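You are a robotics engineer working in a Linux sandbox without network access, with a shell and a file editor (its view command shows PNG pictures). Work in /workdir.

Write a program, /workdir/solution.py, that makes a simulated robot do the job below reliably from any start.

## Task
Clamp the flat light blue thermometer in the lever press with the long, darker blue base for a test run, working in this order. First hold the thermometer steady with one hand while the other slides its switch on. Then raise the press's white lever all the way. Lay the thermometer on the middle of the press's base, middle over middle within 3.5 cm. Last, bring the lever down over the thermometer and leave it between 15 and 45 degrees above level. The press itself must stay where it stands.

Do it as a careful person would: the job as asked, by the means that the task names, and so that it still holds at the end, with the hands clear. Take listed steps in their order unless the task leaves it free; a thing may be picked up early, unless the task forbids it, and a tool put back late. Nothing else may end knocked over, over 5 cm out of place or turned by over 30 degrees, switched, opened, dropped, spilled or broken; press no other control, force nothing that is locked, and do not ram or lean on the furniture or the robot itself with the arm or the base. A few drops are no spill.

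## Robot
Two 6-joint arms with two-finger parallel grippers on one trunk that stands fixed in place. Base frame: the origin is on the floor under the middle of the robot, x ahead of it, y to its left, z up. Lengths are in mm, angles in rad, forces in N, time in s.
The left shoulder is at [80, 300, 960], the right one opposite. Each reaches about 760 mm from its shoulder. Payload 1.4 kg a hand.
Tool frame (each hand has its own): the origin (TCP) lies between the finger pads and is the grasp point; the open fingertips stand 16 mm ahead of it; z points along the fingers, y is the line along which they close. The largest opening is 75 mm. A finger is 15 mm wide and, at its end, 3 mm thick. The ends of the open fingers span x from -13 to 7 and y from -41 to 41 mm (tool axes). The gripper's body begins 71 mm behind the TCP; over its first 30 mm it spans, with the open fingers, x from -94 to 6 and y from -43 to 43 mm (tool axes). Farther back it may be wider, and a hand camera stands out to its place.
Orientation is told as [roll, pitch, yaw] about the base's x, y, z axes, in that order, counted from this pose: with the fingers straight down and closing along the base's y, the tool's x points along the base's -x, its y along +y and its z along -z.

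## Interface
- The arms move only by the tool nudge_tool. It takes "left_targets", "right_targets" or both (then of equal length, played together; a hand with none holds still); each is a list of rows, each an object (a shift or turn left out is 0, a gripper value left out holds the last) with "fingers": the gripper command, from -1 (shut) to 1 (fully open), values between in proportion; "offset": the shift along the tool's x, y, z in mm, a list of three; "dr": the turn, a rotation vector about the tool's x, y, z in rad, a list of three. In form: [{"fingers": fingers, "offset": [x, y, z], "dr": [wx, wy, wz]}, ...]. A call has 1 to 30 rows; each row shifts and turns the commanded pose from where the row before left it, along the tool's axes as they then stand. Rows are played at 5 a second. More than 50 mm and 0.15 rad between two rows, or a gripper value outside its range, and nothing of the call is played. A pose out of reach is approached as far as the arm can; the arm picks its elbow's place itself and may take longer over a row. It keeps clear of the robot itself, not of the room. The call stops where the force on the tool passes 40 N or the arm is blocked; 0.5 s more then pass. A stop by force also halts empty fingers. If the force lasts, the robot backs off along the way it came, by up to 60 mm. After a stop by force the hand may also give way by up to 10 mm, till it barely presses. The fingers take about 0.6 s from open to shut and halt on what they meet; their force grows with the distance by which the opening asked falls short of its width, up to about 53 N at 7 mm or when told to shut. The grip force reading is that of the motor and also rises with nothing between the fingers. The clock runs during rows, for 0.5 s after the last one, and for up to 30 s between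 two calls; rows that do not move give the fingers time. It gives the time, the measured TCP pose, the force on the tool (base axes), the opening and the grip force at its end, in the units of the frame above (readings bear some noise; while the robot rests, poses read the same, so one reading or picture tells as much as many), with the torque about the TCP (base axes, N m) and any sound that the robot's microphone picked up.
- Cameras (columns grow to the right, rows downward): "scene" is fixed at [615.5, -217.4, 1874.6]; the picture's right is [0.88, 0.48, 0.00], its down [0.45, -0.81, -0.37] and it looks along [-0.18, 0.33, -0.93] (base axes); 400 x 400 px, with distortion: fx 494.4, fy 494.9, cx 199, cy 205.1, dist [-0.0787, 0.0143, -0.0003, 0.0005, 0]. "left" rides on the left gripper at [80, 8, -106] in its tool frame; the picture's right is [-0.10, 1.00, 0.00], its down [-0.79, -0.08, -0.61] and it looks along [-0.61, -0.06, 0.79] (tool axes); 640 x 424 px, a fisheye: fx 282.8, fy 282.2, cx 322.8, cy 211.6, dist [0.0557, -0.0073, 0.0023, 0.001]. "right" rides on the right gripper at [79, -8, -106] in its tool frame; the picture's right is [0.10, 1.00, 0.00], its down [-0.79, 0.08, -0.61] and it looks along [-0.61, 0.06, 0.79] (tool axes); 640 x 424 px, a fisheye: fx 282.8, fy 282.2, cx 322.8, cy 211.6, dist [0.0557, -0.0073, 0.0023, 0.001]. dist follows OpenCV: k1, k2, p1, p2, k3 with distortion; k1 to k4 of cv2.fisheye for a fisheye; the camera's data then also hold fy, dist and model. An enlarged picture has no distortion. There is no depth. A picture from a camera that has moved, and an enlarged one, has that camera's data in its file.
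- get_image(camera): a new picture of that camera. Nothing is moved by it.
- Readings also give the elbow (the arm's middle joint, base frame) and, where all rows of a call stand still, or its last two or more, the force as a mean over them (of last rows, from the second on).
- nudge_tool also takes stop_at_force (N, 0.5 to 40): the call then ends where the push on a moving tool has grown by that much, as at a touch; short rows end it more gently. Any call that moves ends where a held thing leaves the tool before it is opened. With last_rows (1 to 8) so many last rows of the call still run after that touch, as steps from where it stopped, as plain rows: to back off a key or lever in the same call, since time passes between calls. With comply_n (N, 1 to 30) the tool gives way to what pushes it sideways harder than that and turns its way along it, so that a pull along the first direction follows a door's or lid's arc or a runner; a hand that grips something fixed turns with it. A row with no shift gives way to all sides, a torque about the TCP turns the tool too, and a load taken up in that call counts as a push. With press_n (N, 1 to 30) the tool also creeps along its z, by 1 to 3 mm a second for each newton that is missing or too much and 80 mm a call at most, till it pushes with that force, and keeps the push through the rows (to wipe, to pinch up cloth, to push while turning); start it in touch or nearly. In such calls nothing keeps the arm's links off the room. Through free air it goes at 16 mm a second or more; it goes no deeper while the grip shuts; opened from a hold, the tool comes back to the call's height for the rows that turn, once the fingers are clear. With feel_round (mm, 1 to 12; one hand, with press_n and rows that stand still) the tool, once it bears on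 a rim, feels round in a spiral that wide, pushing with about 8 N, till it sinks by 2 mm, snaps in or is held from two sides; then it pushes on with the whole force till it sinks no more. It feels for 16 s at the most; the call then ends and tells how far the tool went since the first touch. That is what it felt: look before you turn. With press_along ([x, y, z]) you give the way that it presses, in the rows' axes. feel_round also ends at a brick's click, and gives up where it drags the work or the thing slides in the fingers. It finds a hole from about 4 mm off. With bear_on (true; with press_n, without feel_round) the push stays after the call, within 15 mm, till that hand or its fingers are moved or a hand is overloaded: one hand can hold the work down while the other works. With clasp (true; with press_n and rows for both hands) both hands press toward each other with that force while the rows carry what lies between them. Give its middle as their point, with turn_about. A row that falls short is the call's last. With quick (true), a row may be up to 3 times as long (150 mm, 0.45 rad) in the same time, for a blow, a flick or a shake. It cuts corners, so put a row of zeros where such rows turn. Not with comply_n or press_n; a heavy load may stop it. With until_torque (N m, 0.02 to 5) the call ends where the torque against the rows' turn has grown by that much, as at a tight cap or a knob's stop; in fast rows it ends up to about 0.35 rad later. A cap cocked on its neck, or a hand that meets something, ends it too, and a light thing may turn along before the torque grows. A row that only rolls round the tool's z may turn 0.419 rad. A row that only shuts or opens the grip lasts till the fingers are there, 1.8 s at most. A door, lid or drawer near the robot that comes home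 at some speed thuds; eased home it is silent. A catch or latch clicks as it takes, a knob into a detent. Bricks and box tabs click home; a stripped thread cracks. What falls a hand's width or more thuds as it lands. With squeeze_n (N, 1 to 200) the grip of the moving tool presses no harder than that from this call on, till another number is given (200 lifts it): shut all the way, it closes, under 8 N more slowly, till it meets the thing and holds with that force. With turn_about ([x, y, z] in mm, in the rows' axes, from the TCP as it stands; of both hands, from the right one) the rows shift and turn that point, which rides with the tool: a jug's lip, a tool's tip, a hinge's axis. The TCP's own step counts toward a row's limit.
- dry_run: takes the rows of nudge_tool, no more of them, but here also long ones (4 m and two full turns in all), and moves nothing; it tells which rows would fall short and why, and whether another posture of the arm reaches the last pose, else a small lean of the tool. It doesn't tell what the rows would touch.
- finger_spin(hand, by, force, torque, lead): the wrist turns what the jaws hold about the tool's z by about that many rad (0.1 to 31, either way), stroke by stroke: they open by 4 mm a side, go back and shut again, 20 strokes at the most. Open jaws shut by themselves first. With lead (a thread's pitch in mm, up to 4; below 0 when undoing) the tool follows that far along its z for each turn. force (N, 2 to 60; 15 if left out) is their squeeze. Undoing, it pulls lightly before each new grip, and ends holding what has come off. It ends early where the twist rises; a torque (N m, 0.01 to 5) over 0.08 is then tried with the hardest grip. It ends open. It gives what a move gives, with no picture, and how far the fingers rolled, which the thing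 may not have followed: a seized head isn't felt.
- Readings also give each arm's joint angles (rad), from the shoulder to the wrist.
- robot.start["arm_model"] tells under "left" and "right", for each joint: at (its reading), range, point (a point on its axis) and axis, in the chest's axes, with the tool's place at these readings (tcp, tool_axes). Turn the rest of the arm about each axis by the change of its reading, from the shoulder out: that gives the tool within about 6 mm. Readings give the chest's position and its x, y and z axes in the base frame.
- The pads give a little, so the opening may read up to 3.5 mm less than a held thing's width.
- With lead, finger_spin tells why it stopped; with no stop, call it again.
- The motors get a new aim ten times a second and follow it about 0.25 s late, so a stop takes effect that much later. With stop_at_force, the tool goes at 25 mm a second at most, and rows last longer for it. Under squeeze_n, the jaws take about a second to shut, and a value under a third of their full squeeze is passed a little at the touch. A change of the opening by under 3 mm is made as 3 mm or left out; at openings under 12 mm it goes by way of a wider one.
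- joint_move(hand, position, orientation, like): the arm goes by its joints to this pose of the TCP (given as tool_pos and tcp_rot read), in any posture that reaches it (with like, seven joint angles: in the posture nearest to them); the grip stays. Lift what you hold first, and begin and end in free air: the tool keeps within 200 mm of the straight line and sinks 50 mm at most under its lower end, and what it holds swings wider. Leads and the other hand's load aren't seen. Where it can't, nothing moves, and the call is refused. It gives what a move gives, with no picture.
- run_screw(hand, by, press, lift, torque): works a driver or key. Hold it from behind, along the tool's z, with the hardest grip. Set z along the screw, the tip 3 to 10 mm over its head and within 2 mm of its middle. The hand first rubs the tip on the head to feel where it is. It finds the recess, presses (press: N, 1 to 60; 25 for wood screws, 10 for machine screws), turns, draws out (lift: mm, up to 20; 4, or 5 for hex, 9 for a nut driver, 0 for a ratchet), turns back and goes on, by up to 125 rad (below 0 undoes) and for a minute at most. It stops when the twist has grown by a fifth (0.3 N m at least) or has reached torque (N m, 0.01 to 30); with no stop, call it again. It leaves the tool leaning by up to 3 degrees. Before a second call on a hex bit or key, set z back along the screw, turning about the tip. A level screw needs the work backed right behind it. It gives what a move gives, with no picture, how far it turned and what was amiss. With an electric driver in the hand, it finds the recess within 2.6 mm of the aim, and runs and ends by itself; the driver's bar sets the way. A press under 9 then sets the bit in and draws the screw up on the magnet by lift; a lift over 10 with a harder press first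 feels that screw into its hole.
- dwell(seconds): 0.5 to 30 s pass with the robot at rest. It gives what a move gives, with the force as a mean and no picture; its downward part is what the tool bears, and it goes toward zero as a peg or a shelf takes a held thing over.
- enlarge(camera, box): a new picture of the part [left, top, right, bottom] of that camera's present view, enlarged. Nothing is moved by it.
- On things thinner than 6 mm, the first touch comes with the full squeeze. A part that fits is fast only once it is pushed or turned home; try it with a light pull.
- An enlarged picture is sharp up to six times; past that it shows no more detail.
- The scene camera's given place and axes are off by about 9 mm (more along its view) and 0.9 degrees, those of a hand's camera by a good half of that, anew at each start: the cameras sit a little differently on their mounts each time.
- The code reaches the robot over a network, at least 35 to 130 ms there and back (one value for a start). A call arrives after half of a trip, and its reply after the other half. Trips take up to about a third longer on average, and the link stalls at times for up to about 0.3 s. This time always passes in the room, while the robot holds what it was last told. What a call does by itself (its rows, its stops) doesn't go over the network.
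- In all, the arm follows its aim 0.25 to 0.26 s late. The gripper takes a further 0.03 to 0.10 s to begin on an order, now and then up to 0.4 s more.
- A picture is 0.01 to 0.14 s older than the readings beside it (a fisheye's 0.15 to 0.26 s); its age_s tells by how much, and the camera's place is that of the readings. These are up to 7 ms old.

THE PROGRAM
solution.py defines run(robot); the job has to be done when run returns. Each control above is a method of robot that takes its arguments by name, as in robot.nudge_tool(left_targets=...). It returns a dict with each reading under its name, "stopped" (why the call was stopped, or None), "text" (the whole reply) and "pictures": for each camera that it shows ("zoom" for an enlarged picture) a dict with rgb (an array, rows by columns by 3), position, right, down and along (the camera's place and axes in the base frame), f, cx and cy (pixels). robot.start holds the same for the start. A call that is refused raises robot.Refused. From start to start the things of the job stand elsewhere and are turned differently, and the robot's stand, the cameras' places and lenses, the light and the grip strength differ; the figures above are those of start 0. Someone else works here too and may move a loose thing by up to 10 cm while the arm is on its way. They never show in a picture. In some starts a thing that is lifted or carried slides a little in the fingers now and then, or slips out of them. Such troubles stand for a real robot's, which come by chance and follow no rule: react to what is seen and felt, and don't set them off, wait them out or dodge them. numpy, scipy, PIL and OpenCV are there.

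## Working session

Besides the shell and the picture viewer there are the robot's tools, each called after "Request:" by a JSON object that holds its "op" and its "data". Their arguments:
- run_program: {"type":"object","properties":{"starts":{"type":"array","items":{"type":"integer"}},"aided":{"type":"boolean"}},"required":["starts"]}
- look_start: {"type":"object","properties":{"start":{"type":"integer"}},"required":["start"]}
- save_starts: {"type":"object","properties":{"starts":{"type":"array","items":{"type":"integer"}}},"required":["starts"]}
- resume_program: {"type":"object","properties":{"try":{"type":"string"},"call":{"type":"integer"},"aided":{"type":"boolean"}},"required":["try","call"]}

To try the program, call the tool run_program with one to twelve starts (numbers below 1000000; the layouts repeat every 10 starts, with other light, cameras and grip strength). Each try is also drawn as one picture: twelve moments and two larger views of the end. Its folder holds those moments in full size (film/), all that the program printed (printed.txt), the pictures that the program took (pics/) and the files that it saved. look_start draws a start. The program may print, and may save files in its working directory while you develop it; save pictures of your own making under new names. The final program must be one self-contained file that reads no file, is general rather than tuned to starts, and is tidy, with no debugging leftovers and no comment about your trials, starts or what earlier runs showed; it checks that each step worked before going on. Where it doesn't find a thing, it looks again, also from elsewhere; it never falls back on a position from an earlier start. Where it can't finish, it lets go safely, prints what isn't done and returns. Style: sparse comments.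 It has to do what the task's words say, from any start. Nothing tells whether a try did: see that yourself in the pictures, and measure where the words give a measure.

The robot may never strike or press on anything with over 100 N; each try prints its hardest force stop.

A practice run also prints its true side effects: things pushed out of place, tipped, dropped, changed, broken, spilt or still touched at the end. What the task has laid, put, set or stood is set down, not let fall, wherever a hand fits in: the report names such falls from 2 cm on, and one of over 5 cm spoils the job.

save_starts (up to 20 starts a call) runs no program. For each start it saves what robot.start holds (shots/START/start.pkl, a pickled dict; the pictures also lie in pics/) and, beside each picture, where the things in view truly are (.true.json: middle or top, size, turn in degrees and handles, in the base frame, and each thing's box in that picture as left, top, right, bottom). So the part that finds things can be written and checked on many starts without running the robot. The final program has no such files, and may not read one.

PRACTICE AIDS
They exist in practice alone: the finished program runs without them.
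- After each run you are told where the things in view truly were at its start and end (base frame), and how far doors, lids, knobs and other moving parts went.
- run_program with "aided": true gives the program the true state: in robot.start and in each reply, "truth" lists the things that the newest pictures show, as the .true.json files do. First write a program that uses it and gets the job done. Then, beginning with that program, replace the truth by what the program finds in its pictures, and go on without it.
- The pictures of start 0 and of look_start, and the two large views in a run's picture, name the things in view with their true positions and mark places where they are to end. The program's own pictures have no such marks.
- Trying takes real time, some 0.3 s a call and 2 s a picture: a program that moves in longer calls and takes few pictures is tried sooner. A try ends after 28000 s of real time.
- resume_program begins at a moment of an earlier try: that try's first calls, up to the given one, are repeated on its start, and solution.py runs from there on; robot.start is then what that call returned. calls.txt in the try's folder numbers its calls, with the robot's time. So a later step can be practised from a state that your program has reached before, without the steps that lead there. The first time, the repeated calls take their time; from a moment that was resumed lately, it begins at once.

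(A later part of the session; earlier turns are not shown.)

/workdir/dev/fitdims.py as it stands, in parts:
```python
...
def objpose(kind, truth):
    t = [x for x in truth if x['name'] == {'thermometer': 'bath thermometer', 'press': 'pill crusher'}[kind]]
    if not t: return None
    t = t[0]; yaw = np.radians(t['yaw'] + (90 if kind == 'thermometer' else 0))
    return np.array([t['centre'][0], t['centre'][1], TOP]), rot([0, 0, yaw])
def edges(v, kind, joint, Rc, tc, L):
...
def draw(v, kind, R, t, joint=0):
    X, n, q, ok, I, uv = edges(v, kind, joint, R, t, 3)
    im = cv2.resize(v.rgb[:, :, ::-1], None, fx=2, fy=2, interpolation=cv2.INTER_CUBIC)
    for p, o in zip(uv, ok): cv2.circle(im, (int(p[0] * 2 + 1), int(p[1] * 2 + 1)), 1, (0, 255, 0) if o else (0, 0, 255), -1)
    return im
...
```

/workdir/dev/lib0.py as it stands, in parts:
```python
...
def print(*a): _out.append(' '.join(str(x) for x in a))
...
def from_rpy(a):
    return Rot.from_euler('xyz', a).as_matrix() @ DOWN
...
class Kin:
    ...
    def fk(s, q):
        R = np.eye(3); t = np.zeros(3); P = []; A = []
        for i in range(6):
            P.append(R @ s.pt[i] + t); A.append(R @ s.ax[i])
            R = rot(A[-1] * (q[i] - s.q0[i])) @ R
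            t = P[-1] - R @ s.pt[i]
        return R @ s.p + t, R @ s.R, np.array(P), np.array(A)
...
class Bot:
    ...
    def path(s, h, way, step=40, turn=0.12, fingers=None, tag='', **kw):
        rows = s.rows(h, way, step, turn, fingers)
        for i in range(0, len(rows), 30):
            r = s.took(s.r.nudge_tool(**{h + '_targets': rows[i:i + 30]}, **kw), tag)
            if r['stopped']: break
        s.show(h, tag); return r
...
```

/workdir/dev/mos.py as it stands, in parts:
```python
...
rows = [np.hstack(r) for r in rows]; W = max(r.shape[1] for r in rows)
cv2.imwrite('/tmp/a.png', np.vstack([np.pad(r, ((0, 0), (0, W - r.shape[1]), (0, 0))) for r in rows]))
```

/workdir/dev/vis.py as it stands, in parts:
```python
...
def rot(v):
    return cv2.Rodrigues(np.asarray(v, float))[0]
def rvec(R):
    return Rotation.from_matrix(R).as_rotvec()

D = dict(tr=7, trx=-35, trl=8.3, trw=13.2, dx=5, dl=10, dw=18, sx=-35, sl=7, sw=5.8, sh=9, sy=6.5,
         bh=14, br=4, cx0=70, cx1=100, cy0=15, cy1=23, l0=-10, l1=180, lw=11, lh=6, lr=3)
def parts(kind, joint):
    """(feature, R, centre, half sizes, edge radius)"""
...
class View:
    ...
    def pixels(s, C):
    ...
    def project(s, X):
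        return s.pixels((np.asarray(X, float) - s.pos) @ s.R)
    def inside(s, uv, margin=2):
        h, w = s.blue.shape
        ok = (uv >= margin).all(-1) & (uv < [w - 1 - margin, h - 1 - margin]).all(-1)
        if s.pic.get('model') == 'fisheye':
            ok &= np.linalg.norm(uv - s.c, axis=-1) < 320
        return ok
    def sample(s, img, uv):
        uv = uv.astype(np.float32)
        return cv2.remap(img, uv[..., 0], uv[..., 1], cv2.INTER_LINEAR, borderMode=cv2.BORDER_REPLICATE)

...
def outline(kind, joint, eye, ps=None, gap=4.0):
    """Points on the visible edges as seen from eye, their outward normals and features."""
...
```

View /workdir/start0/pics/000_scene.png

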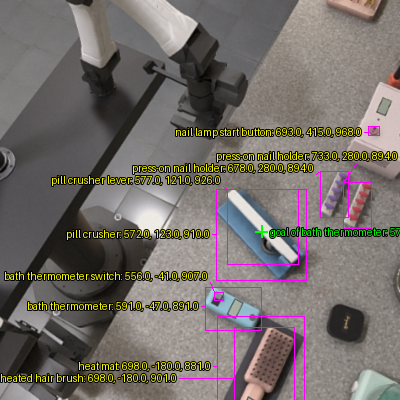

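```bash
cd /workdir/dev; cat mos.py; cat > ov.py <<'E'
from fitdims import *
obs=pickle.load(open('obs.pkl','rb'))
print(len(obs))
kind=sys.argv[1]; ims=[]
for k,(run,i,cam,kd,pic,R,t,op,r) in enumerate(obs):
    if kd!=kind: continue
    v=View(pic); im=draw(v,kd,R,t)
    h=np.array([[a,b,c] for a in (-1,1) for b in (-1,1) for c in (0,1)])*([105,45,62] if kd=='press' else [58,25,32])
    uv=v.pixels(h@R.T+t)*2; c=(uv.min(0)+uv.max(0))/2; s=(uv.max(0)-uv.min(0)).max()*1.0
    M=np.array([[500/s,0,250-c[0]*500/s],[0,500/s,250-c[1]*500/s]]); im=cv2.warpAffine(im,M,(500,500),flags=cv2.INTER_CUBIC)
    cv2.putText(im,f'{k} {run} {i} {cam}',(5,20),0,0.6,(0,255,255),2); ims.append(im)
print(len(ims))
ims=ims[int(sys.argv[2]):][:9]
while len(ims)%3: ims.append(ims[0]*0)
cv2.imwrite('/tmp/a.png',np.vstack([np.hstack(ims[i:i+3]) for i in range(0,len(ims),3)]))
E
python ov.py press 0
```

```text
import sys, glob, pickle, cv2, numpy as np
# mos.py RUNPREFIX cams [indices]
run = sorted(glob.glob(f'/workdir/runs/{sys.argv[1]}*'))[-1]
fs = [f for f in sorted(glob.glob(run + '/pics/*.png'))[3:] if any(c in f.split('/')[-1] for c in sys.argv[2].split(','))]
print(len(fs), [f.split('/')[-1][:-4] for f in fs])
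if len(sys.argv) > 3: fs = [fs[int(i)] for i in sys.argv[3].split(',')]
ims = []
for f in fs:
    im = cv2.imread(f); s = 400 / im.shape[0]; im = cv2.resize(im, None, fx=s, fy=s, interpolation=cv2.INTER_AREA)
    cv2.putText(im, f.split('/')[-1][:-4], (5, 20), 0, .6, (0, 255, 255), 2); ims.append(im)
rows = [[]]
for im in ims:
    if sum(i.shape[1] for i in rows[-1]) + im.shape[1] > 1620: rows.append([])
    rows[-1].append(im)
rows = [np.hstack(r) for r in rows]; W = max(r.shape[1] for r in rows)
cv2.imwrite('/tmp/a.png', np.vstack([np.pad(r, ((0, 0), (0, W - r.shape[1]), (0, 0))) for r in rows]))
34
21
```

View /tmp/a.png

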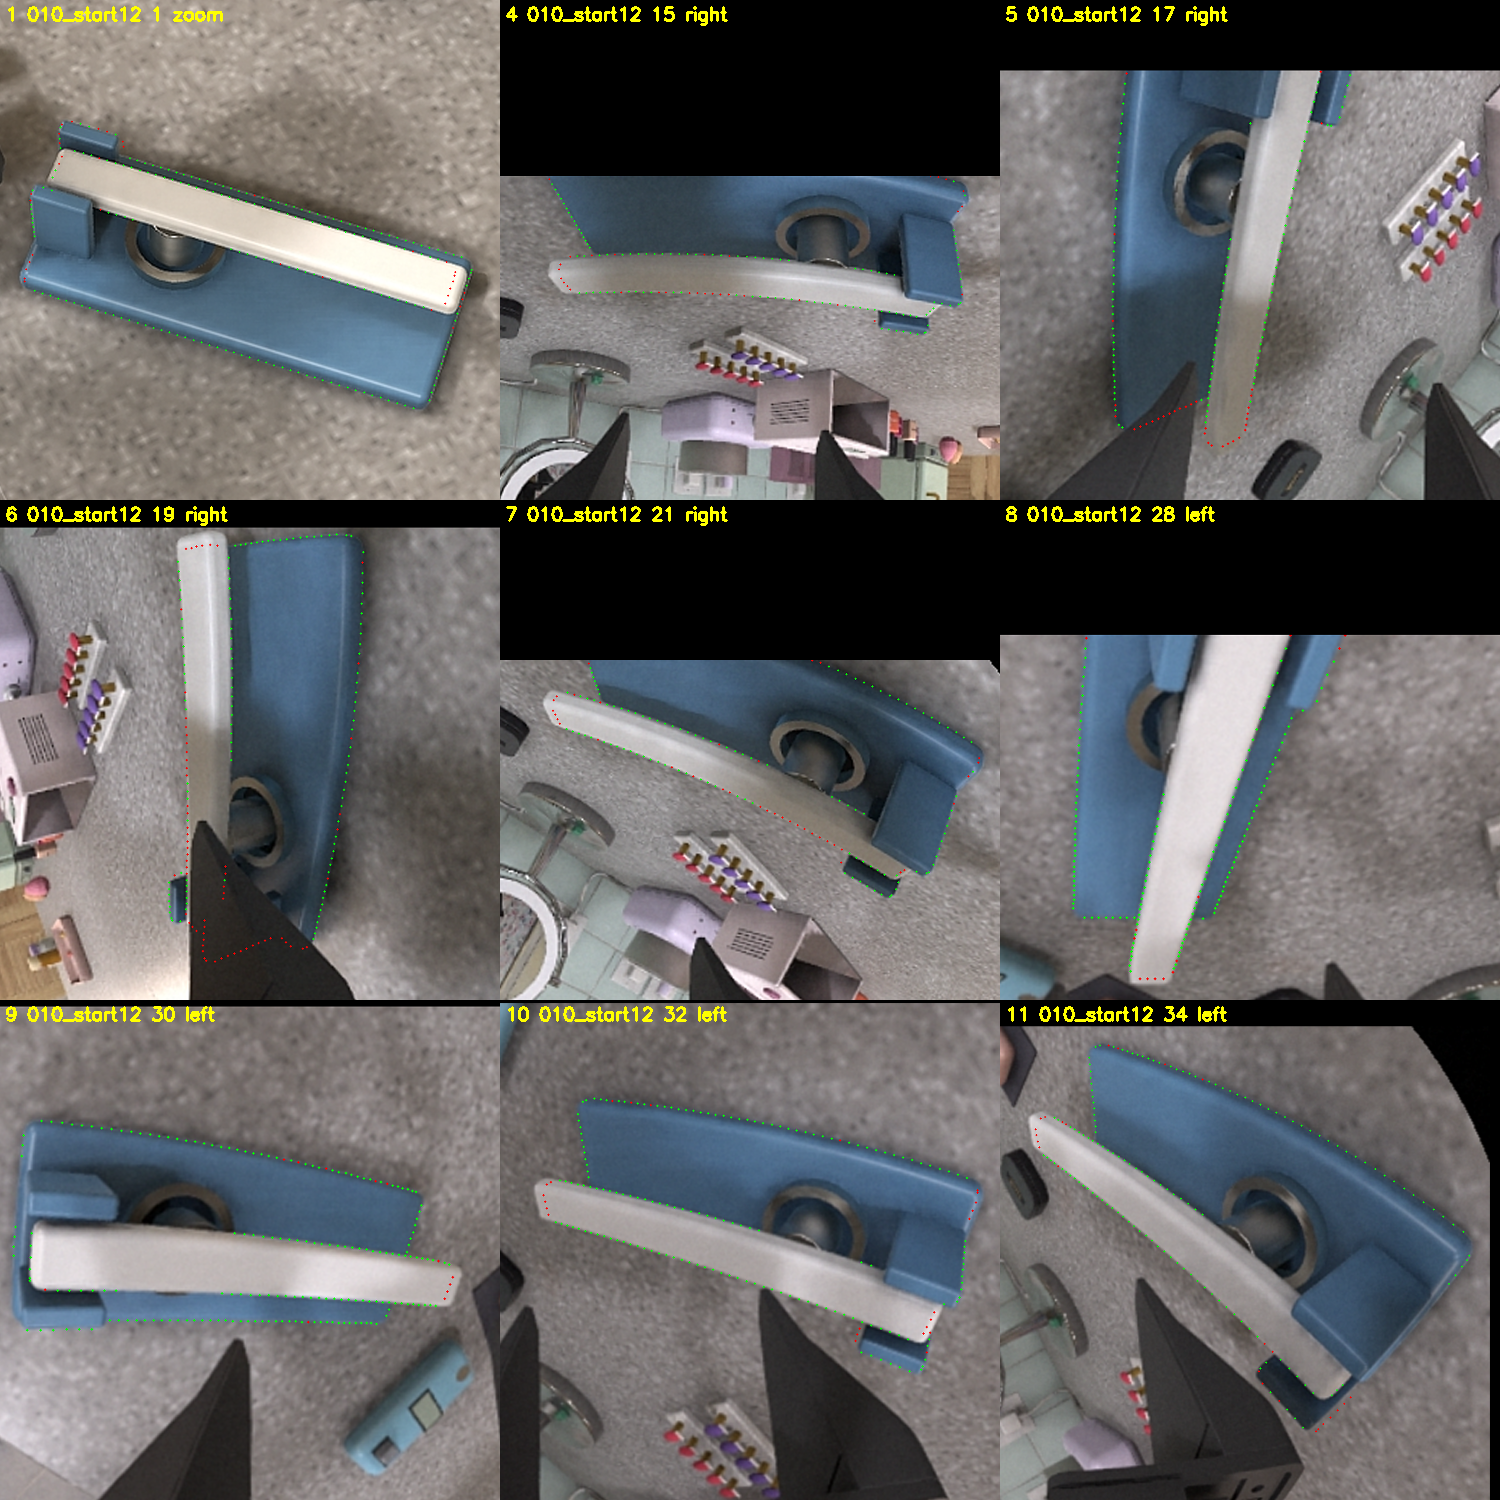

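```bash
cd /workdir/dev; cat > ref.py <<'E'
from fitdims import *
from scipy.sparse import lil_matrix
obs=pickle.load(open('obs.pkl','rb'))
D.update(l0=-12,l1=184)
for kind,keys in (('press',['bh','br','cx0','cx1','cy0','cy1','l0','l1','lw','lh','lr']),('thermometer',['tr','trx','trl','trw','dx','dl','dw'])):
    O=[[View(o[4]),o[5],o[6]] for o in obs if o[3]==kind]
    for it in range(4):
        ps=parts(kind,0); E=[]
        for v,R,t in O:
            X,n,q,ok,I,uv=edges(v,kind,0,R,t,4 if it<2 else 3)
            o=outline(kind,0,-R.T@t); N=np.array([a[1][:3] for a in o])
            c=np.array([ps[i][2] for i in I],float); h=np.array([ps[i][3] for i in I],float); r=np.array([ps[i][4] for i in I],float)[:,None]
            fr=(X-c-r*N)/np.maximum(h-r,1e-6)
            E.append((fr[ok],N[ok],I[ok],n[ok],q[ok]))
        def res(x):
            D.update(zip(keys,x)); ps=parts(kind,0); out=[]
            C=np.array([p[2] for p in ps],float);H=np.array([p[3] for p in ps],float);Rr=np.array([p[4] for p in ps],float)[:,None]
            for k,((v,R,t),(fr,N,I,n,q)) in enumerate(zip(O,E)):
                d=x[len(keys)+1+6*k:][:6]; X=C[I]+fr*(H[I]-Rr[I])+Rr[I]*N
                out.append(((v.pixels((X@rot(d[:3]/100).T+d[3:])@R.T+t)-q)*n).sum(1)); out.append(d/10)
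            return np.concatenate(out)
        x=np.r_[[D[k] for k in keys],np.zeros(6*len(O)+1)].astype(float)
        s=least_squares(res,x,loss='cauchy',f_scale=0.5,max_nfev=12); r=res(s.x)
        for k,o in enumerate(O):
            d=s.x[len(keys)+1+6*k:][:6]; o[2]=o[2]+o[1]@d[3:]; o[1]=o[1]@rot(d[:3]/100)
        print({k:round(float(D[k]),1) for k in keys},np.median(np.abs(r)))
E
time python ref.py; python ov.py thermometer 0
```

```text
{'bh': 13.4, 'br': 4.4, 'cx0': 71.7, 'cx1': 99.1, 'cy0': 14.5, 'cy1': 22.0, 'l0': -11.1, 'l1': 185.3, 'lw': 11.1, 'lh': 6.3, 'lr': 4.2} 0.12077412650666142
{'bh': 13.8, 'br': 5.4, 'cx0': 70.8, 'cx1': 98.1, 'cy0': 14.5, 'cy1': 21.8, 'l0': -10.4, 'l1': 185.2, 'lw': 11.1, 'lh': 6.2, 'lr': 4.3} 0.11425414292175402
{'bh': 14.1, 'br': 6.0, 'cx0': 70.6, 'cx1': 97.7, 'cy0': 14.4, 'cy1': 21.8, 'l0': -10.2, 'l1': 185.2, 'lw': 11.1, 'lh': 6.3, 'lr': 4.5} 0.10402946791983567
{'bh': 14.2, 'br': 6.1, 'cx0': 70.6, 'cx1': 97.7, 'cy0': 14.5, 'cy1': 21.8, 'l0': -10.2, 'l1': 185.1, 'lw': 11.1, 'lh': 6.5, 'lr': 4.8} 0.10254516431414945
{'tr': 8.5, 'trx': -35.0, 'trl': 8.0, 'trw': 13.1, 'dx': 5.3, 'dl': 10.1, 'dw': 18.2} 0.1606778584043334
{'tr': 9.4, 'trx': -35.0, 'trl': 8.0, 'trw': 13.0, 'dx': 5.2, 'dl': 10.1, 'dw': 18.1} 0.14678838646758388
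{'tr': 9.4, 'trx': -35.0, 'trl': 8.0, 'trw': 13.0, 'dx': 5.2, 'dl': 10.1, 'dw': 18.1} 0.12024470207352972
{'tr': 9.4, 'trx': -35.0, 'trl': 8.0, 'trw': 13.0, 'dx': 5.2, 'dl': 10.1, 'dw': 18.1} 0.11990298604992983
34
13
real	0m10.778s
user	0m15.983s
sys	0m0.183s
```

View /tmp/a.png

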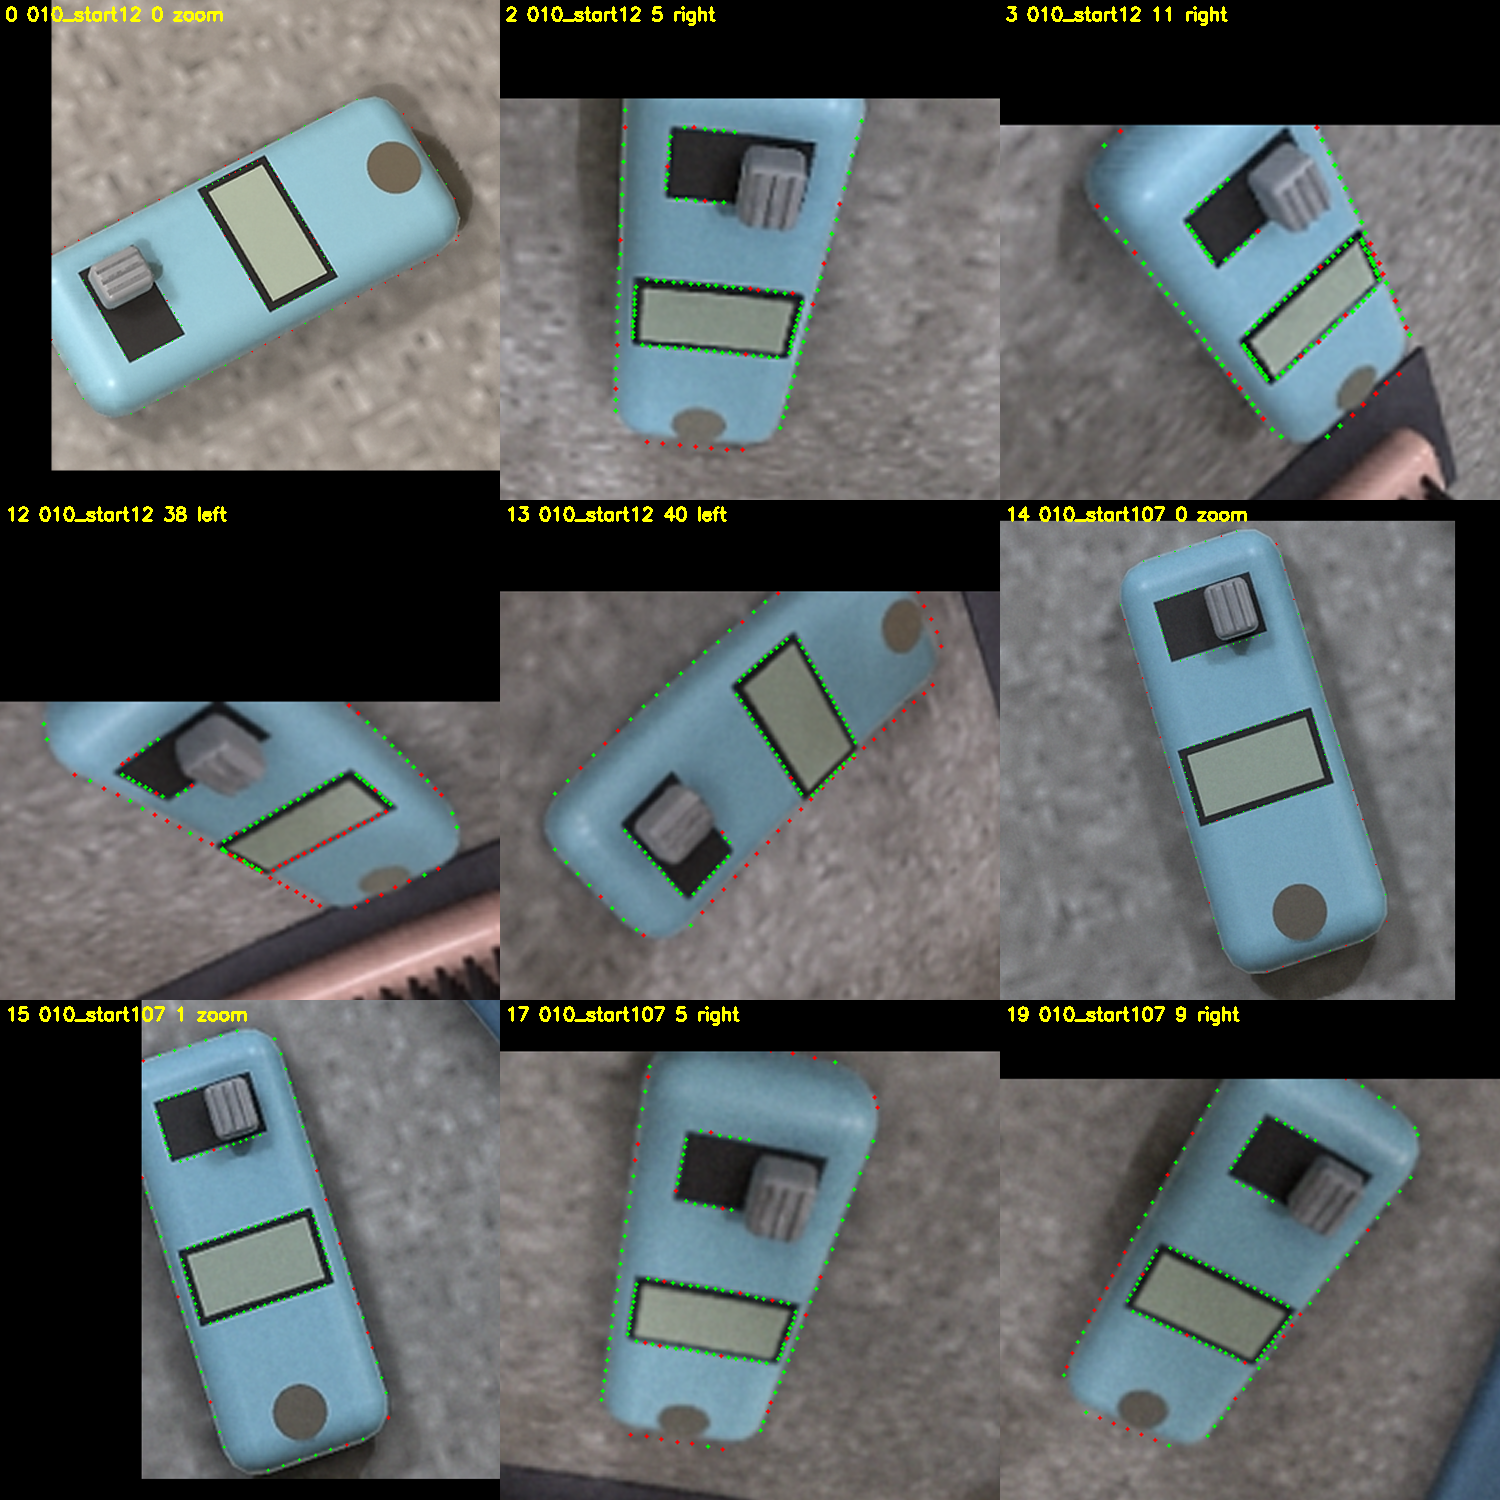

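```bash
cd /workdir/dev; python - <<'E'
import re
s=open('vis.py').read()
s=re.sub(r"D = dict\(.*?lr=3\)","D = dict(tr=9.4, trx=-35, trl=8.0, trw=13.0, dx=5.2, dl=10.1, dw=18.1, sx=-35, sl=7, sw=5.8, sh=10, sy=6.5,\n         bh=14, br=6, cx0=70.5, cx1=98, cy0=14.5, cy1=21.8, l0=-10, l1=185, lw=11.1, lh=6.5, lr=4.8)",s,flags=re.S)
open('vis.py','w').write(s)
E
python fitdims.py | tr '\n' ';'; cat > cal.py <<'E'
from fitdims import *
import lib0
obs=pickle.load(open('obs.pkl','rb'))
print()
for run,i,cam,kind,pic,R,t,op,r in obs:
    v=View(pic); Rc=op[1]@R.T; pc=op[0]-Rc@t
    if cam=='zoom': print(run,i,cam,kind,'obj err',v.pos+v.R@t-op[0],np.degrees(rvec(v.R@R@op[1].T))); continue
    print(run,i,cam,kind[:2],'dp',pc-v.pos,'drot(cam axes)',np.degrees(rvec(v.R.T@Rc)),'q',np.array(r[cam+'_joint angles'])[lib0.J])
E
python cal.py
```

```text
010_start12 0 zoom thermometer (np.int64(120), np.int64(130));010_start12 1 zoom press (np.int64(186), np.int64(200));010_start12 5 right thermometer (np.int64(119), np.int64(125));010_start12 11 right thermometer (np.int64(107), np.int64(123));010_start12 15 right press (np.int64(105), np.int64(123));010_start12 17 right press (np.int64(111), np.int64(134));010_start12 19 right press (np.int64(120), np.int64(174));010_start12 21 right press (np.int64(105), np.int64(130));010_start12 28 left press (np.int64(156), np.int64(163));010_start12 30 left press (np.int64(172), np.int64(181));010_start12 32 left press (np.int64(155), np.int64(161));010_start12 34 left press (np.int64(157), np.int64(167));010_start12 38 left thermometer (np.int64(81), np.int64(111));010_start12 40 left thermometer (np.int64(106), np.int64(120));010_start107 0 zoom thermometer (np.int64(116), np.int64(132));010_start107 1 zoom thermometer (np.int64(115), np.int64(126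));010_start107 1 zoom press (np.int64(181), np.int64(190));010_start107 5 right thermometer (np.int64(118), np.int64(127));010_start107 5 right press (np.int64(36), np.int64(79));010_start107 7 right press (np.int64(54), np.int64(155));010_start107 9 right thermometer (np.int64(111), np.int64(127));010_start107 11 right thermometer (np.int64(96), np.int64(111));010_start107 13 right thermometer (np.int64(109), np.int64(128));010_start107 17 right thermometer (np.int64(113), np.int64(128));010_start107 17 right press (np.int64(183), np.int64(220));010_start107 19 right press (np.int64(70), np.int64(173));010_start107 21 right press (np.int64(122), np.int64(154));010_start107 28 left press (np.int64(130), np.int64(138));010_start107 30 left press (np.int64(135), np.int64(148));010_start107 32 left press (np.int64(178), np.int64(207));010_start107 34 left press (np.int64(121), np.int64(150));010_start107 40 left thermometer (np.int64(110), np.int64(126));003_start4 31 right thermometer (np.int64(40), np.int64(128));003_start4 31 right press (np.int64(141), np.int64(192));006_start9 4 left press (np.int64(99), np.int64(177));006_start9 6 zoom press (np.int64(165), np.int64(205));006_start9 14 right press (np.int64(67), np.int64(182));006_start9 16 right press (np.int64(81), np.int64(187));006_start9 17 zoom press (np.int64(86), np.int64(205));
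010_start12 0 zoom thermometer obj err [-16.5   1.7 -16.7] [ 0.   0.1 -0.3]
010_start12 1 zoom press obj err [-17.    1.  -10.8] [ 0.5  0.7 -0.3]Traceback (most recent call last):
  File "/workdir/dev/cal.py", line 8, in <module>
    print(run,i,cam,kind[:2],'dp',pc-v.pos,'drot(cam axes)',np.degrees(rvec(v.R.T@Rc)),'q',np.array(r[cam+'_joint angles'])[lib0.J])
                                                                                                    ~^^^^^^^^^^^^^^^^^^^^^
KeyError: 'right_joint angles'
```

```bash
cd /workdir/dev; python - <<'E'
import pickle
L=pickle.load(open('/workdir/runs/010_start12/log.pkl','rb'))
for i in (5,6): print({k:(v if k not in('pictures','truth') else '') for k,v in L[i][1].items()})
print({k:v for k,v in L[6][1]['pictures']['right'].items() if k!='rgb'})
print({k:v for k,v in L[0][1].items() if k not in('pictures','truth','text')})
E
```

```text
{'stopped': None, 'text': "t: 4.4\nleft_tool_pos: [307.9, 303.0, 990.9]\nleft_tcp_rot: [0.009, 0.002, 0.005]\nleft_ft_force: [-0.2, 0.4, -0.9]\nleft_ft_torque: [-0.03, 0.01, 0.02]\nleft_finger_gap: 74.9\nleft_grasp_force: 0.1\nleft_joint angles: [-0.007, 0.077, 0.0, 1.702, 1.365, 1.58, -0.002]\nleft_elbow: [100.1, 299.9, 1222.9]\nright_tool_pos: [471.3, -80.9, 1002.6]\nright_tcp_rot: [0.0, -0.606, 0.005]\nright_ft_force: [-6.4, -5.9, -4.3]\nright_ft_torque: [0.07, -0.02, 0.07]\nright_finger_gap: 74.9\nright_grasp_force: 0.1\nright_joint angles: [0.555, 0.417, 0.0, 1.288, 0.904, 1.873, 0.466]\nright_elbow: [168.1, -233.0, 1201.0]\nright joints allow a turn about the tool's z of: [1.571, -2.618]\nchest position: [-0.0, -0.1, 960.0]\nchest axes: [[1.0, 0.0, 0.0], [0.0, 1.0, 0.0], [0.0, 0.0, 1.0]]", 't': 4.4, 'left_tool_pos': [307.9, 303.0, 990.9], 'left_tcp_rot': [0.009, 0.002, 0.005], 'left_ft_force':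 [-0.2, 0.4, -0.9], 'left_ft_torque': [-0.03, 0.01, 0.02], 'left_finger_gap': 74.9, 'left_grasp_force': 0.1, 'left_joint angles': [-0.007, 0.077, 0.0, 1.702, 1.365, 1.58, -0.002], 'left_elbow': [100.1, 299.9, 1222.9], 'right_tool_pos': [471.3, -80.9, 1002.6], 'right_tcp_rot': [0.0, -0.606, 0.005], 'right_ft_force': [-6.4, -5.9, -4.3], 'right_ft_torque': [0.07, -0.02, 0.07], 'right_finger_gap': 74.9, 'right_grasp_force': 0.1, 'right_joint angles': [0.555, 0.417, 0.0, 1.288, 0.904, 1.873, 0.466], 'right_elbow': [168.1, -233.0, 1201.0], "right joints allow a turn about the tool's z of": [1.571, -2.618], 'chest position': [-0.0, -0.1, 960.0], 'chest axes': [[1.0, 0.0, 0.0], [0.0, 1.0, 0.0], [0.0, 0.0, 1.0]], 'truth': '', 'pictures': ''}
{'stopped': None, 'text': 'taken', 'taken': '', 'truth': '', 'pictures': ''}
{'position': array([ 346.3,  -89.2, 1045.7]), 'right': array([-0.0852,  0.9948, -0.0558]), 'down': array([0.2967, 0.0789, 0.9517]), 'along': array([ 0.9512,  0.0644, -0.3019]), 'f': 282.8, 'cx': 322.8, 'cy': 211.6, 'fy': 282.2, 'dist': array([ 0.0557, -0.0073,  0.0023,  0.001 ]), 'model': 'fisheye', 'age_s': 0.162}
{'stopped': None, 't': 0.0, 'left_tool_pos': [307.9, 302.9, 885.1], 'left_tcp_rot': [0.007, -0.01, 0.004], 'left_ft_force': [0.0, 0.9, -0.5], 'left_ft_torque': [0.0, -0.01, -0.04], 'left_finger_gap': 74.9, 'left_grasp_force': 0.0, 'left_joint angles': [-0.005, 0.136, 0.0, 2.063, 0.932, 1.578, -0.002], 'left_elbow': [115.7, 299.9, 1221.8], 'right_tool_pos': [306.4, -299.6, 884.5], 'right_tcp_rot': [0.007, -0.005, 0.002], 'right_ft_force': [-0.4, -0.1, -0.7], 'right_ft_torque': [0.02, 0.05, -0.03], 'right_finger_gap': 74.9, 'right_grasp_force': 0.1, 'right_joint angles': [-0.002, 0.138, 0.0, 2.066, 0.934, 1.564, -0.003], 'right_elbow': [116.1, -300.1, 1222.1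], 'chest position': [-0.0, -0.1, 960.0], 'chest axes': [[1.0, 0.0, 0.0], [0.0, 1.0, 0.0], [0.0, 0.0, 1.0]], 'arm_model': {'left': {'at': [-0.00593, 0.13701, 0.0, 2.06298, 0.93148, 1.57865, -0.00227], 'range': [[-2.58309, 3.01942], [-1.53589, 2.05949], [0.0, 0.0], [0.03491, 3.05433], [-1.53589, 1.53589], [0.03491, 3.10669], [-2.05949, 2.05949]], 'point': [[60.0, 300.0, -40.9], [80.0, 300.1, 0.0], [80.0, 300.1, 0.0], [116.0, 300.3, 261.5], [349.4, 301.7, 165.9], [389.7, 301.9, 92.3], [350.5, 302.0, 56.6]], 'axis': [[0.0, 0.0, -1.0], [-0.0059, 1.0, 0.0], [0.0, 0.0, 0.0], [-0.0059, 1.0, 0.0], [-0.0059, 1.0, 0.0], [0.9999, 0.0059, 0.0102], [-0.0101, -0.0078, 0.9999]], 'slides': [False, False, False, False, False, False, False], 'tcp': [307.9, 302.9, -74.9], 'tool_axes': [[-0.9999, -0.0036, -0.0102], [-0.0037, 1.0, 0.0078], [0.0101, 0.0078, -0.9999]]}, 'right': {'at': [-0.00244, 0.13718, 0.0, 2.06577, 0.93358, 1.56469, -0.00384], 'range': [[-2.58309, 3.01942], [-1.53589, 2.05949], [0.0, 0.0], [0.03491, 3.05433], [-1.53589, 1.53589], [0.03491, 3.10669], [-2.05949, 2.05949]], 'point': [[60.0, -300.0, -40.9], [80.0, -300.0, 0.0], [80.0, -300.0, 0.0], [116.1, -300.1, 261.5], [349.2, -300.7, 165.1], [389.1, -300.8, 91.3], [349.8, -300.5, 55.8]], 'axis': [[0.0, 0.0, 1.0], [0.0024, 1.0, 0.0], [0.0, 0.0, 0.0], [0.0024, 1.0, 0.0], [0.0024, 1.0, 0.0], [-1.0, 0.0024, -0.0049], [0.0049, 0.0062, -1.0]], 'slides': [False, False, False, False, False, False, False], 'tcp': [306.4, -299.7, -75.4], 'tool_axes': [[-1.0, -0.0015, -0.005], [-0.0015, 1.0, 0.0062], [0.0049, 0.0062, -1.0]]}}}
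```

```bash
cd /workdir/dev; cat > cal.py <<'E'
from fitdims import *
import lib0
obs=pickle.load(open('obs.pkl','rb'))
np.set_printoptions(precision=1)
G={}
for run,i,cam,kind,pic,R,t,op,r in obs:
    v=View(pic); Rc=op[1]@R.T; pc=op[0]-Rc@t
    if cam=='zoom': print(run,i,cam,kind,'obj err',v.pos+v.R@t-op[0],np.degrees(rvec(v.R@R@op[1].T))); continue
    if run[:3]!='010': continue
    L=pickle.load(open(f'/workdir/runs/{run}/log.pkl','rb')); st={}
    for _,x in L[:i+2]: st.update(x)
    q=np.array(st[cam+'_joint angles'])[lib0.J]
    G.setdefault((run,cam),[]).append((lib0.Kin(L[0][1],cam),q,v,R,t,op,kind))
    print(run,i,cam,kind[:2],'dp',pc-v.pos,'drot',np.degrees(rvec(Rc@v.R.T)),'q',np.degrees(q))
for flex in (0,1):
  for key,g in G.items():
    def res(x):
        out=[]
        for k,q,v,R,t,op,kind in g:
            p0,R0,P,A=k.fk(q)
            com=p0+R0@[0,0,-100]*1+R0@[44,0,0]
            tau=np.cross(A,(com-P)/1000)@[0,0,-9.8]
            p1,R1,_,_=k.fk(q+x[:6]+flex*tau*x[12:18])
            Rm=R0.T@v.R@rot(x[6:9]); pm=R0.T@(v.pos-p0)+x[9:12]
            Rc=R1@Rm; pc=p1+R1@pm
            out+=[(pc+Rc@t-op[0])/1.0,np.degrees(rvec(Rc@R@op[1].T))/(0.7 if kind=='press' else 1.5)]
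        return np.concatenate(out+[x[:6]/0.03,x[6:9]/0.006,x[9:12]/3,x[12:]/np.array([.01,.01,.01,.05,.05,.05])])
    s=least_squares(res,np.zeros(18),x_scale=0.01); r=res(s.x)[:-18].reshape(-1,6)
    print(key,'dq',np.degrees(s.x[:6]),'cam',np.degrees(s.x[6:9]),s.x[9:12],'flex',s.x[12:]*1000,'\n rms',np.sqrt((r**2).mean(0)))
E
python cal.py
```

```text
010_start12 0 zoom thermometer obj err [-16.5   1.7 -16.7] [ 0.   0.1 -0.3]
010_start12 1 zoom press obj err [-17.    1.  -10.8] [ 0.5  0.7 -0.3]
010_start12 5 right th dp [-7.9  0.3  6.9] drot [-0.2  1.  -1.2] q [ 31.8  23.9  73.8  51.8 107.3  26.7]
010_start12 11 right th dp [-8.9  2.5  9.2] drot [-0.7  1.5 -0.9] q [ 21.7   5.2 110.4  15.   90.7  60.7]
010_start12 15 right pr dp [-8.2 -6.7  1.6] drot [-0.5  0.7 -0.8] q [48.5 43.3 47.1 39.3 96.9  5.5]
010_start12 17 right pr dp [-6.1 -5.9  0.1] drot [-0.4  0.  -0.8] q [44.2 31.2 74.9 24.8 93.2 82.2]
010_start12 19 right pr dp [ -8.5 -11.2  -5.2] drot [ 0.4  0.2 -0.7] q [ 55.2  27.8  96.4 -12.9 104.5 -74.4]
010_start12 21 right pr dp [-11.4  -2.9  -2.7] drot [ 0.3  0.  -0.2] q [ 57.9  45.4  44.2  40.3 129.7  -1.2]
010_start12 28 left pr dp [-3.2  5.9  4.4] drot [ 4.6  2.2 -0.3] q [ 16.6  12.8  85.2  48.1  82.8 -10.8]
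010_start12 30 left pr dp [5.1 0.7 4.9] drot [5.4 2.1 0. ] q [ 22.3   1.7 105.7  33.3  85.4 -85.5]
010_start12 32 left pr dp [ 0.6 -5.5 -6.4] drot [ 4.3  3.  -0.6] q [ 8.5  7.1 99.4 36.4 76.5 62.7]
010_start12 34 left pr dp [  4.4 -10.  -11.9] drot [3.7 3.  1.6] q [  0.9  -3.4 133.2 -16.5  63.2  68.8]
010_start12 38 left th dp [ 1.9 11.4 -4.9] drot [5.8 0.1 0.5] q [42.9 18.9 88.2 17.8 92.4  1.4]
010_start12 40 left th dp [7.5 9.7 1.3] drot [5.4 0.8 0.2] q [ 48.7  18.3  95.2  12.6  97.2 -64.6]
010_start107 0 zoom thermometer obj err [-3.5 13.4  7.4] [ 0.8  0.  -0.4]
010_start107 1 zoom thermometer obj err [-3.7 13.5  7.6] [ 1.3  0.1 -0.3]
010_start107 1 zoom press obj err [-2.6 14.2 15.6] [ 1.1  0.2 -0.6]
010_start107 5 right th dp [ -2.1 -10.   -7.4] drot [-4.3  3.8  0.2] q [ 28.8  45.1  39.4  63.4 105.8  24.3]
010_start107 9 right th dp [-3.1 -8.2 -2.8] drot [-4.7  3.2  0.2] q [28.5 43.9 38.4 71.8 93.8  7.7]
010_start107 11 right th dp [  2.5   1.8 -15.6] drot [-3.2  3.1 -0.1] q [19.8 20.7 91.7 18.4 89.5 59.6]
010_start107 13 right th dp [ 7.3 -6.4 -3.3] drot [-4.8  3.3 -1.7] q [ 30.4  21.7  91.4  18.4  98.  -62.9]
010_start107 17 right th dp [  6.8   3.6 -14.6] drot [-4.   2.7 -0.6] q [31.2 20.7 89.9 20.5 83.5 73.9]
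010_start107 17 right pr dp [  3.6   1.9 -18.3] drot [-4.2  1.6  0.2] q [31.2 20.7 89.9 20.5 83.5 73.9]
010_start107 21 right pr dp [  6.7 -11.1  -5.3] drot [-6.   1.5 -0.4] q [ 47.6  23.5  80.4  21.4 121.7  -9. ]
010_start107 28 left pr dp [-2.7 -2.6 -2.2] drot [ 0.6 -1.4  0.1] q [29.  28.5 63.3 53.2 89.4 -0.2]
010_start107 30 left pr dp [-5.2 -3.9 -1.6] drot [ 0.5 -2.   0.1] q [ 35.2  17.9  86.9  35.9  93.5 -75.5]
010_start107 32 left pr dp [-3.4 -4.3 -3.1] drot [ 1.5 -1.8 -0.7] q [23.2 18.3 86.3 36.2 86.  74.6]
010_start107 34 left pr dp [-3.  -4.9  2.9] drot [ 1.8 -0.9  0.3] q [ 18.9   6.2 124.4 -19.6  79.7  76.1]
010_start107 40 left th dp [-4.8 -3.8 -1.2] drot [ 0.7 -2.2 -0.1] q [ 40.5  27.6  82.1  16.1  90.4 -68.8]
006_start9 6 zoom press obj err [ 8.7  8.9 12.7] [ 0.3 -0.7  0.3]
('010_start12', 'right') dq [-0.4  0.3  0.3  0.4 -0.4  0.6] cam [-0.1 -0.  -0. ] [  1.1   0.8 -11. ] flex [0. 0. 0. 0. 0. 0.] 
 rms [1.3 1.5 1.  0.6 0.9 0.4]
('010_start12', 'left') dq [ 0.1  1.2 -1.3  3.3  2.4 -2.1] cam [ 0.2 -0.2 -0.1] [5.4 1.3 0.9] flex [0. 0. 0. 0. 0. 0.] 
 rms [1.6 2.7 2.6 1.2 0.9 0.4]
('010_start107', 'right') dq [-0.   1.7 -2.2  4.2  2.3 -1.5] cam [ 0.3  0.  -0. ] [ 4.9 -0.3  6.7] flex [0. 0. 0. 0. 0. 0.] 
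 rms [0.9 1.4 1.5 0.4 0.5 0.6]
('010_start107', 'left') dq [ 0.4 -0.3  0.8 -1.2  0.8 -0.7] cam [0.1 0.5 0.6] [-0.  -4.6 -0.2] flex [0. 0. 0. 0. 0. 0.] 
 rms [0.7 1.1 1.  0.6 0.8 0.5]
('010_start12', 'right') dq [-0.4 -2.3  0.5 -0.1 -0.4  0.4] cam [ 0.2 -0.  -0.1] [ 2.8  1.8 -8. ] flex [-0.   6.2  5.3 -4.8 18.3 15.1] 
 rms [1.  1.4 0.5 0.3 0.8 0.5]
('010_start12', 'left') dq [ 0.1  1.1 -2.1  3.5  2.3 -2.2] cam [ 0.4 -0.   0. ] [5.7 1.8 3.5] flex [-0.   0.4 -0.8 31.7  1.2  0.5] 
 rms [1.9 1.9 1.8 0.9 0.6 0.6]
('010_start107', 'right') dq [-0.   0.5 -3.7  4.5  2.2 -1.7] cam [ 0.1 -0.  -0.1] [3.4 0.1 4.5] flex [ -0.    6.5   9.2 -19.5 -12.8 -14.2] 
 rms [0.9 1.3 1.  0.3 0.6 0.6]
('010_start107', 'left') dq [ 0.5 -1.5  0.8 -1.5  0.8 -0.7] cam [0.1 0.4 0.5] [ 1.1 -3.6 -2. ] flex [ -0.    5.1   2.9 -13.3   6.7   6.5] 
 rms [0.5 0.4 0.6 0.8 0.6 0.5]
```

```bash
cd /workdir; ls runs/009_start19 runs/009_start19/film runs/009_start19/pics | head -60; python - <<'E'
import cv2,numpy as np,pickle,sys,json
sys.path.insert(0,'dev')
from vis import *
ims=[]
for s in range(10):
    st=pickle.load(open(f'shots/{s}/start.pkl','rb')); v=View(st['pictures']['scene'])
    xs=np.arange(850,250,-2.); ys=np.arange(450,-450,-2.)
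    X=np.stack(np.broadcast_arrays(xs[:,None],ys[None],890.),-1)
    uv=v.project(X); im=v.sample(v.rgb,uv)[...,::-1].copy(); im[~v.inside(uv)]=0
    for x in range(300,850,100): cv2.putText(im,str(x),(0,(850-x)//2),0,.35,(0,255,255))
    cv2.putText(im,str(s),(420,20),0,.7,(0,255,255),2); ims.append(im)
ims+=[ims[0]*0]*2
cv2.imwrite('/tmp/a.png',np.vstack([np.hstack(ims[i:i+3]) for i in range(0,12,3)]))
E
cat shots/0/pics/*scene.true.json | head -c 1500
```

```text
runs/009_start19:
calls.txt
film
film.png
log.pkl
out.txt
pics
printed.txt
solution.py

runs/009_start19/film:
00_0s.png
01_8s.png
02_10s.png
03_19s.png
04_21s.png
05_22s.png
06_24s.png
07_25s.png
08_27s.png
09_29s.png
10_30s.png
11_32s.png

runs/009_start19/pics:
000_left.json
000_left.png
000_right.json
000_right.png
000_scene.json
000_scene.png
007_scene.json
007_scene.png
009_scene.json
009_scene.png
011_scene.json
011_scene.png
016_scene.json
016_scene.png
018_scene.json
018_scene.png
020_scene.json
020_scene.png
022_scene.json
022_scene.png
024_scene.json
024_scene.png
026_scene.json
026_scene.png
028_scene.json
028_scene.png
030_scene.json
030_scene.png
032_scene.json
032_scene.png
034_scene.json
034_scene.png
036_scene.json
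036_scene.png
038_scene.json
{"time_s": 0.0, "things": [{"name": "bath thermometer", "centre": [591.0, -47.0, 891.0], "size": [44.0, 110.0, 22.0], "yaw": -90.0, "tilt": 0, "foot_top_z": [880.0, 902.0], "box": [205, 287, 261, 330]}, {"name": "bath thermometer switch", "centre": [556.0, -41.0, 907.0], "handles": [[556.0, -41.0, 909.0]], "moves": "slides", "axis": [0.0, -1.0, 0.0], "now": 0.0, "shut_open": [0.0, 13.0], "box": [214, 292, 223, 300]}, {"name": "pill crusher lever", "centre": [577.0, 121.0, 926.0], "handles": [[498.0, 153.0, 930.0]], "moves": "turns", "axis": [0.37, 0.93, 0.0], "pivot": [651.0, 91.0, 930.0], "now": -0.0, "shut_open": [0.0, 80.0], "box": [227, 189, 298, 264]}, {"name": "pill crusher", "centre": [572.0, 123.0, 910.0], "size": [200.0, 80.0, 60.0], "yaw": -22.0, "tilt": 0, "foot_top_z": [880.0, 940.0], "box": [216, 189, 306, 280]}, {"name": "brush cup", "centre": [548.0, -530.0, 928.0], "size": [72.0, 68.0, 95.0], "yaw": 0.0, "tilt": 0, "foot_top_z": [880.0, 975.0]}, {"name": "press-on nail holder", "centre": [678.0, 280.0, 894.0], "size": [104.0, 26.0, 28.0], "yaw": -90.0, "tilt": 0, "foot_top_z": [880.0, 908.0], "box": [320, 171, 348, 217]}, {"name": "heated hair brush switch", "centre": [698.0, -271.0, 916.0], "handles": [[698.0, -271.0, 918.0]], "moves": "slides", "axis": [0.0, 1.0, 0.0], "now": -0.0, "shut_open": [0.0, 13.0]}, {"name": "powder brush", "centre": [520.0, -650.0, 888.0], "size": [22.0, 22.0, 158.0], "yaw": 0.0, "tilt": 87, "foot_top_z": [872.0, 903.0]}, {"name": 
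```

View /tmp/a.png

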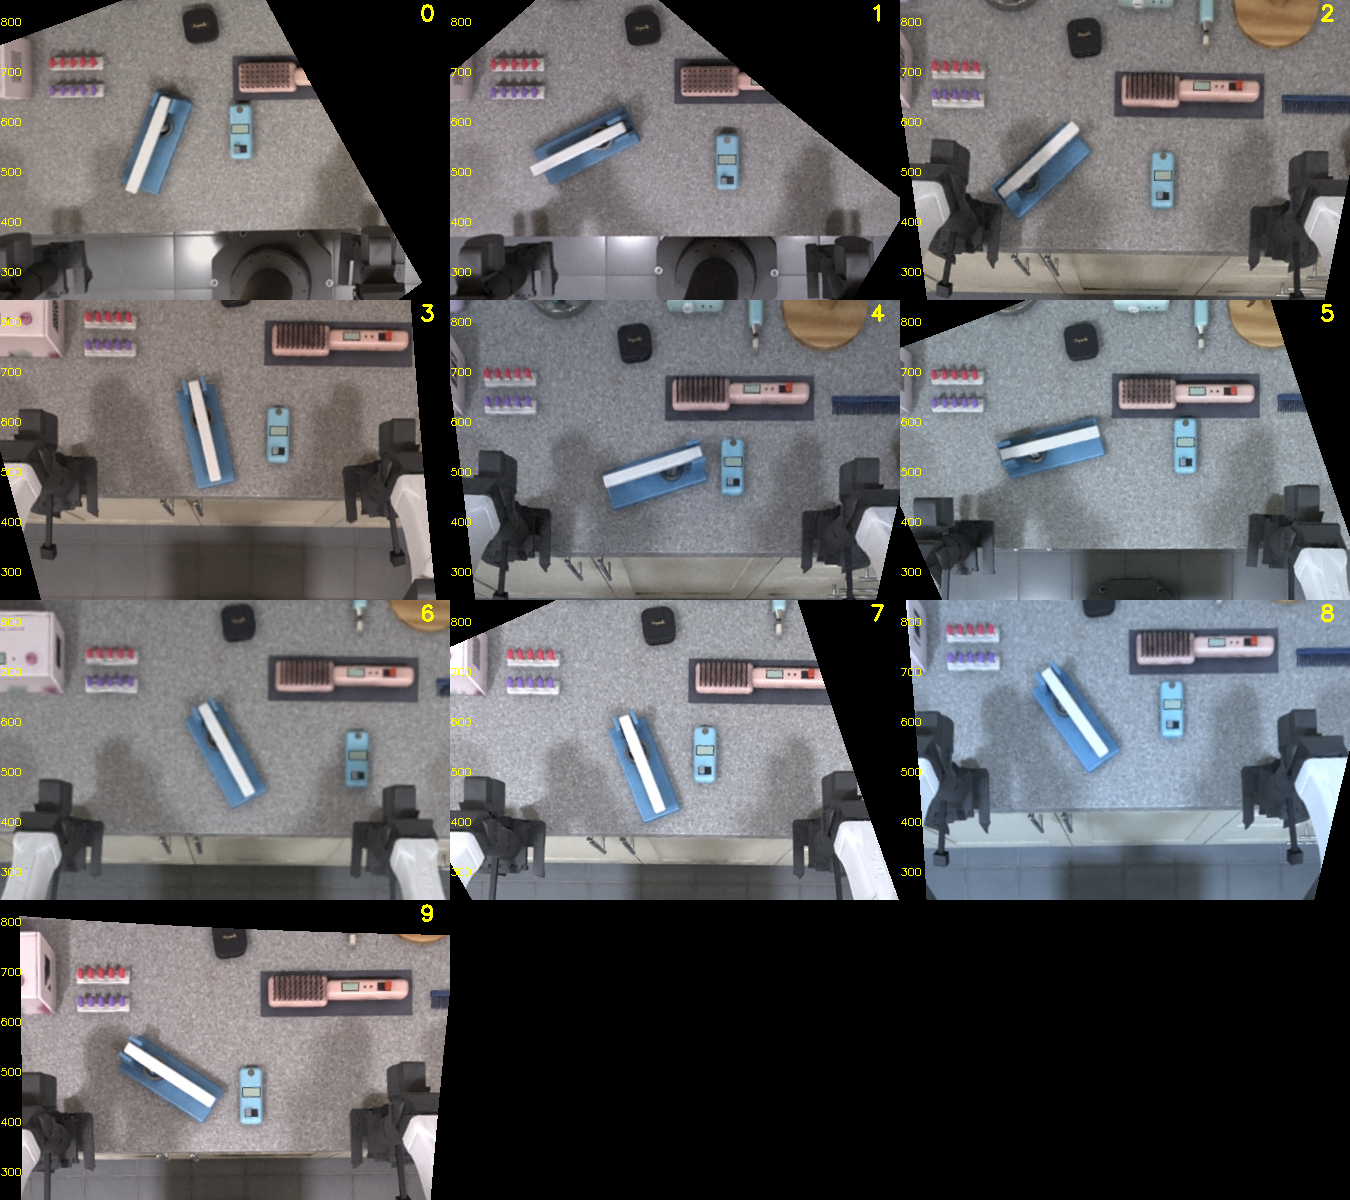

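```bash
cd /workdir/dev; cat > ft.py <<'E'
from fitdims import *
import lib0
ims=[]
for run,idx in (('010_start12',(5,28)),('010_start107',(5,28))):
    L=pickle.load(open(f'/workdir/runs/{run}/log.pkl','rb'))
    for i in idx:
        st={}
        for _,x in L[:i+2]: st.update(x)
        cam,pic=list(L[i+1][1]['pictures'].items())[0]; v=View(pic)
        p=np.array(st[cam+'_tool_pos']); R=lib0.from_rpy(st[cam+'_tcp_rot'])
        print(cam,R.T@(v.pos-p))
        im=cv2.resize(cv2.convertScaleAbs(v.rgb[:,:,::-1],alpha=1.6),None,fx=2,fy=2,interpolation=cv2.INTER_CUBIC)
        for s in (1,-1):
            for X,c in (([7,37.5,16],(0,0,255)),([7,41,16],(0,255,255)),([-13,37.5,16],(0,255,0)),([6,37.5,-20],(255,0,0)),([6,43,-20],(255,255,0)),([6,37.5,-50],(255,0,0)),([-25,37.5,0],(255,0,255)),([-50,37.5,-35],(255,0,255))):
                uv=v.project(p+R@(np.array(X)*[1,s,1]))*2+.5; cv2.circle(im,(int(uv[0]),int(uv[1])),2,c,-1)
        ims.append(im[300:,260:1040])
cv2.imwrite('/tmp/a.png',np.vstack([np.hstack(ims[:2]),np.hstack(ims[2:])]))
E
python ft.py
```

```text
right [  78.2   -7.7 -106.6]
left [  79.4    8.2 -106.9]
right [  78.9   -7.3 -107.5]
left [  78.7    7.4 -107. ]
```

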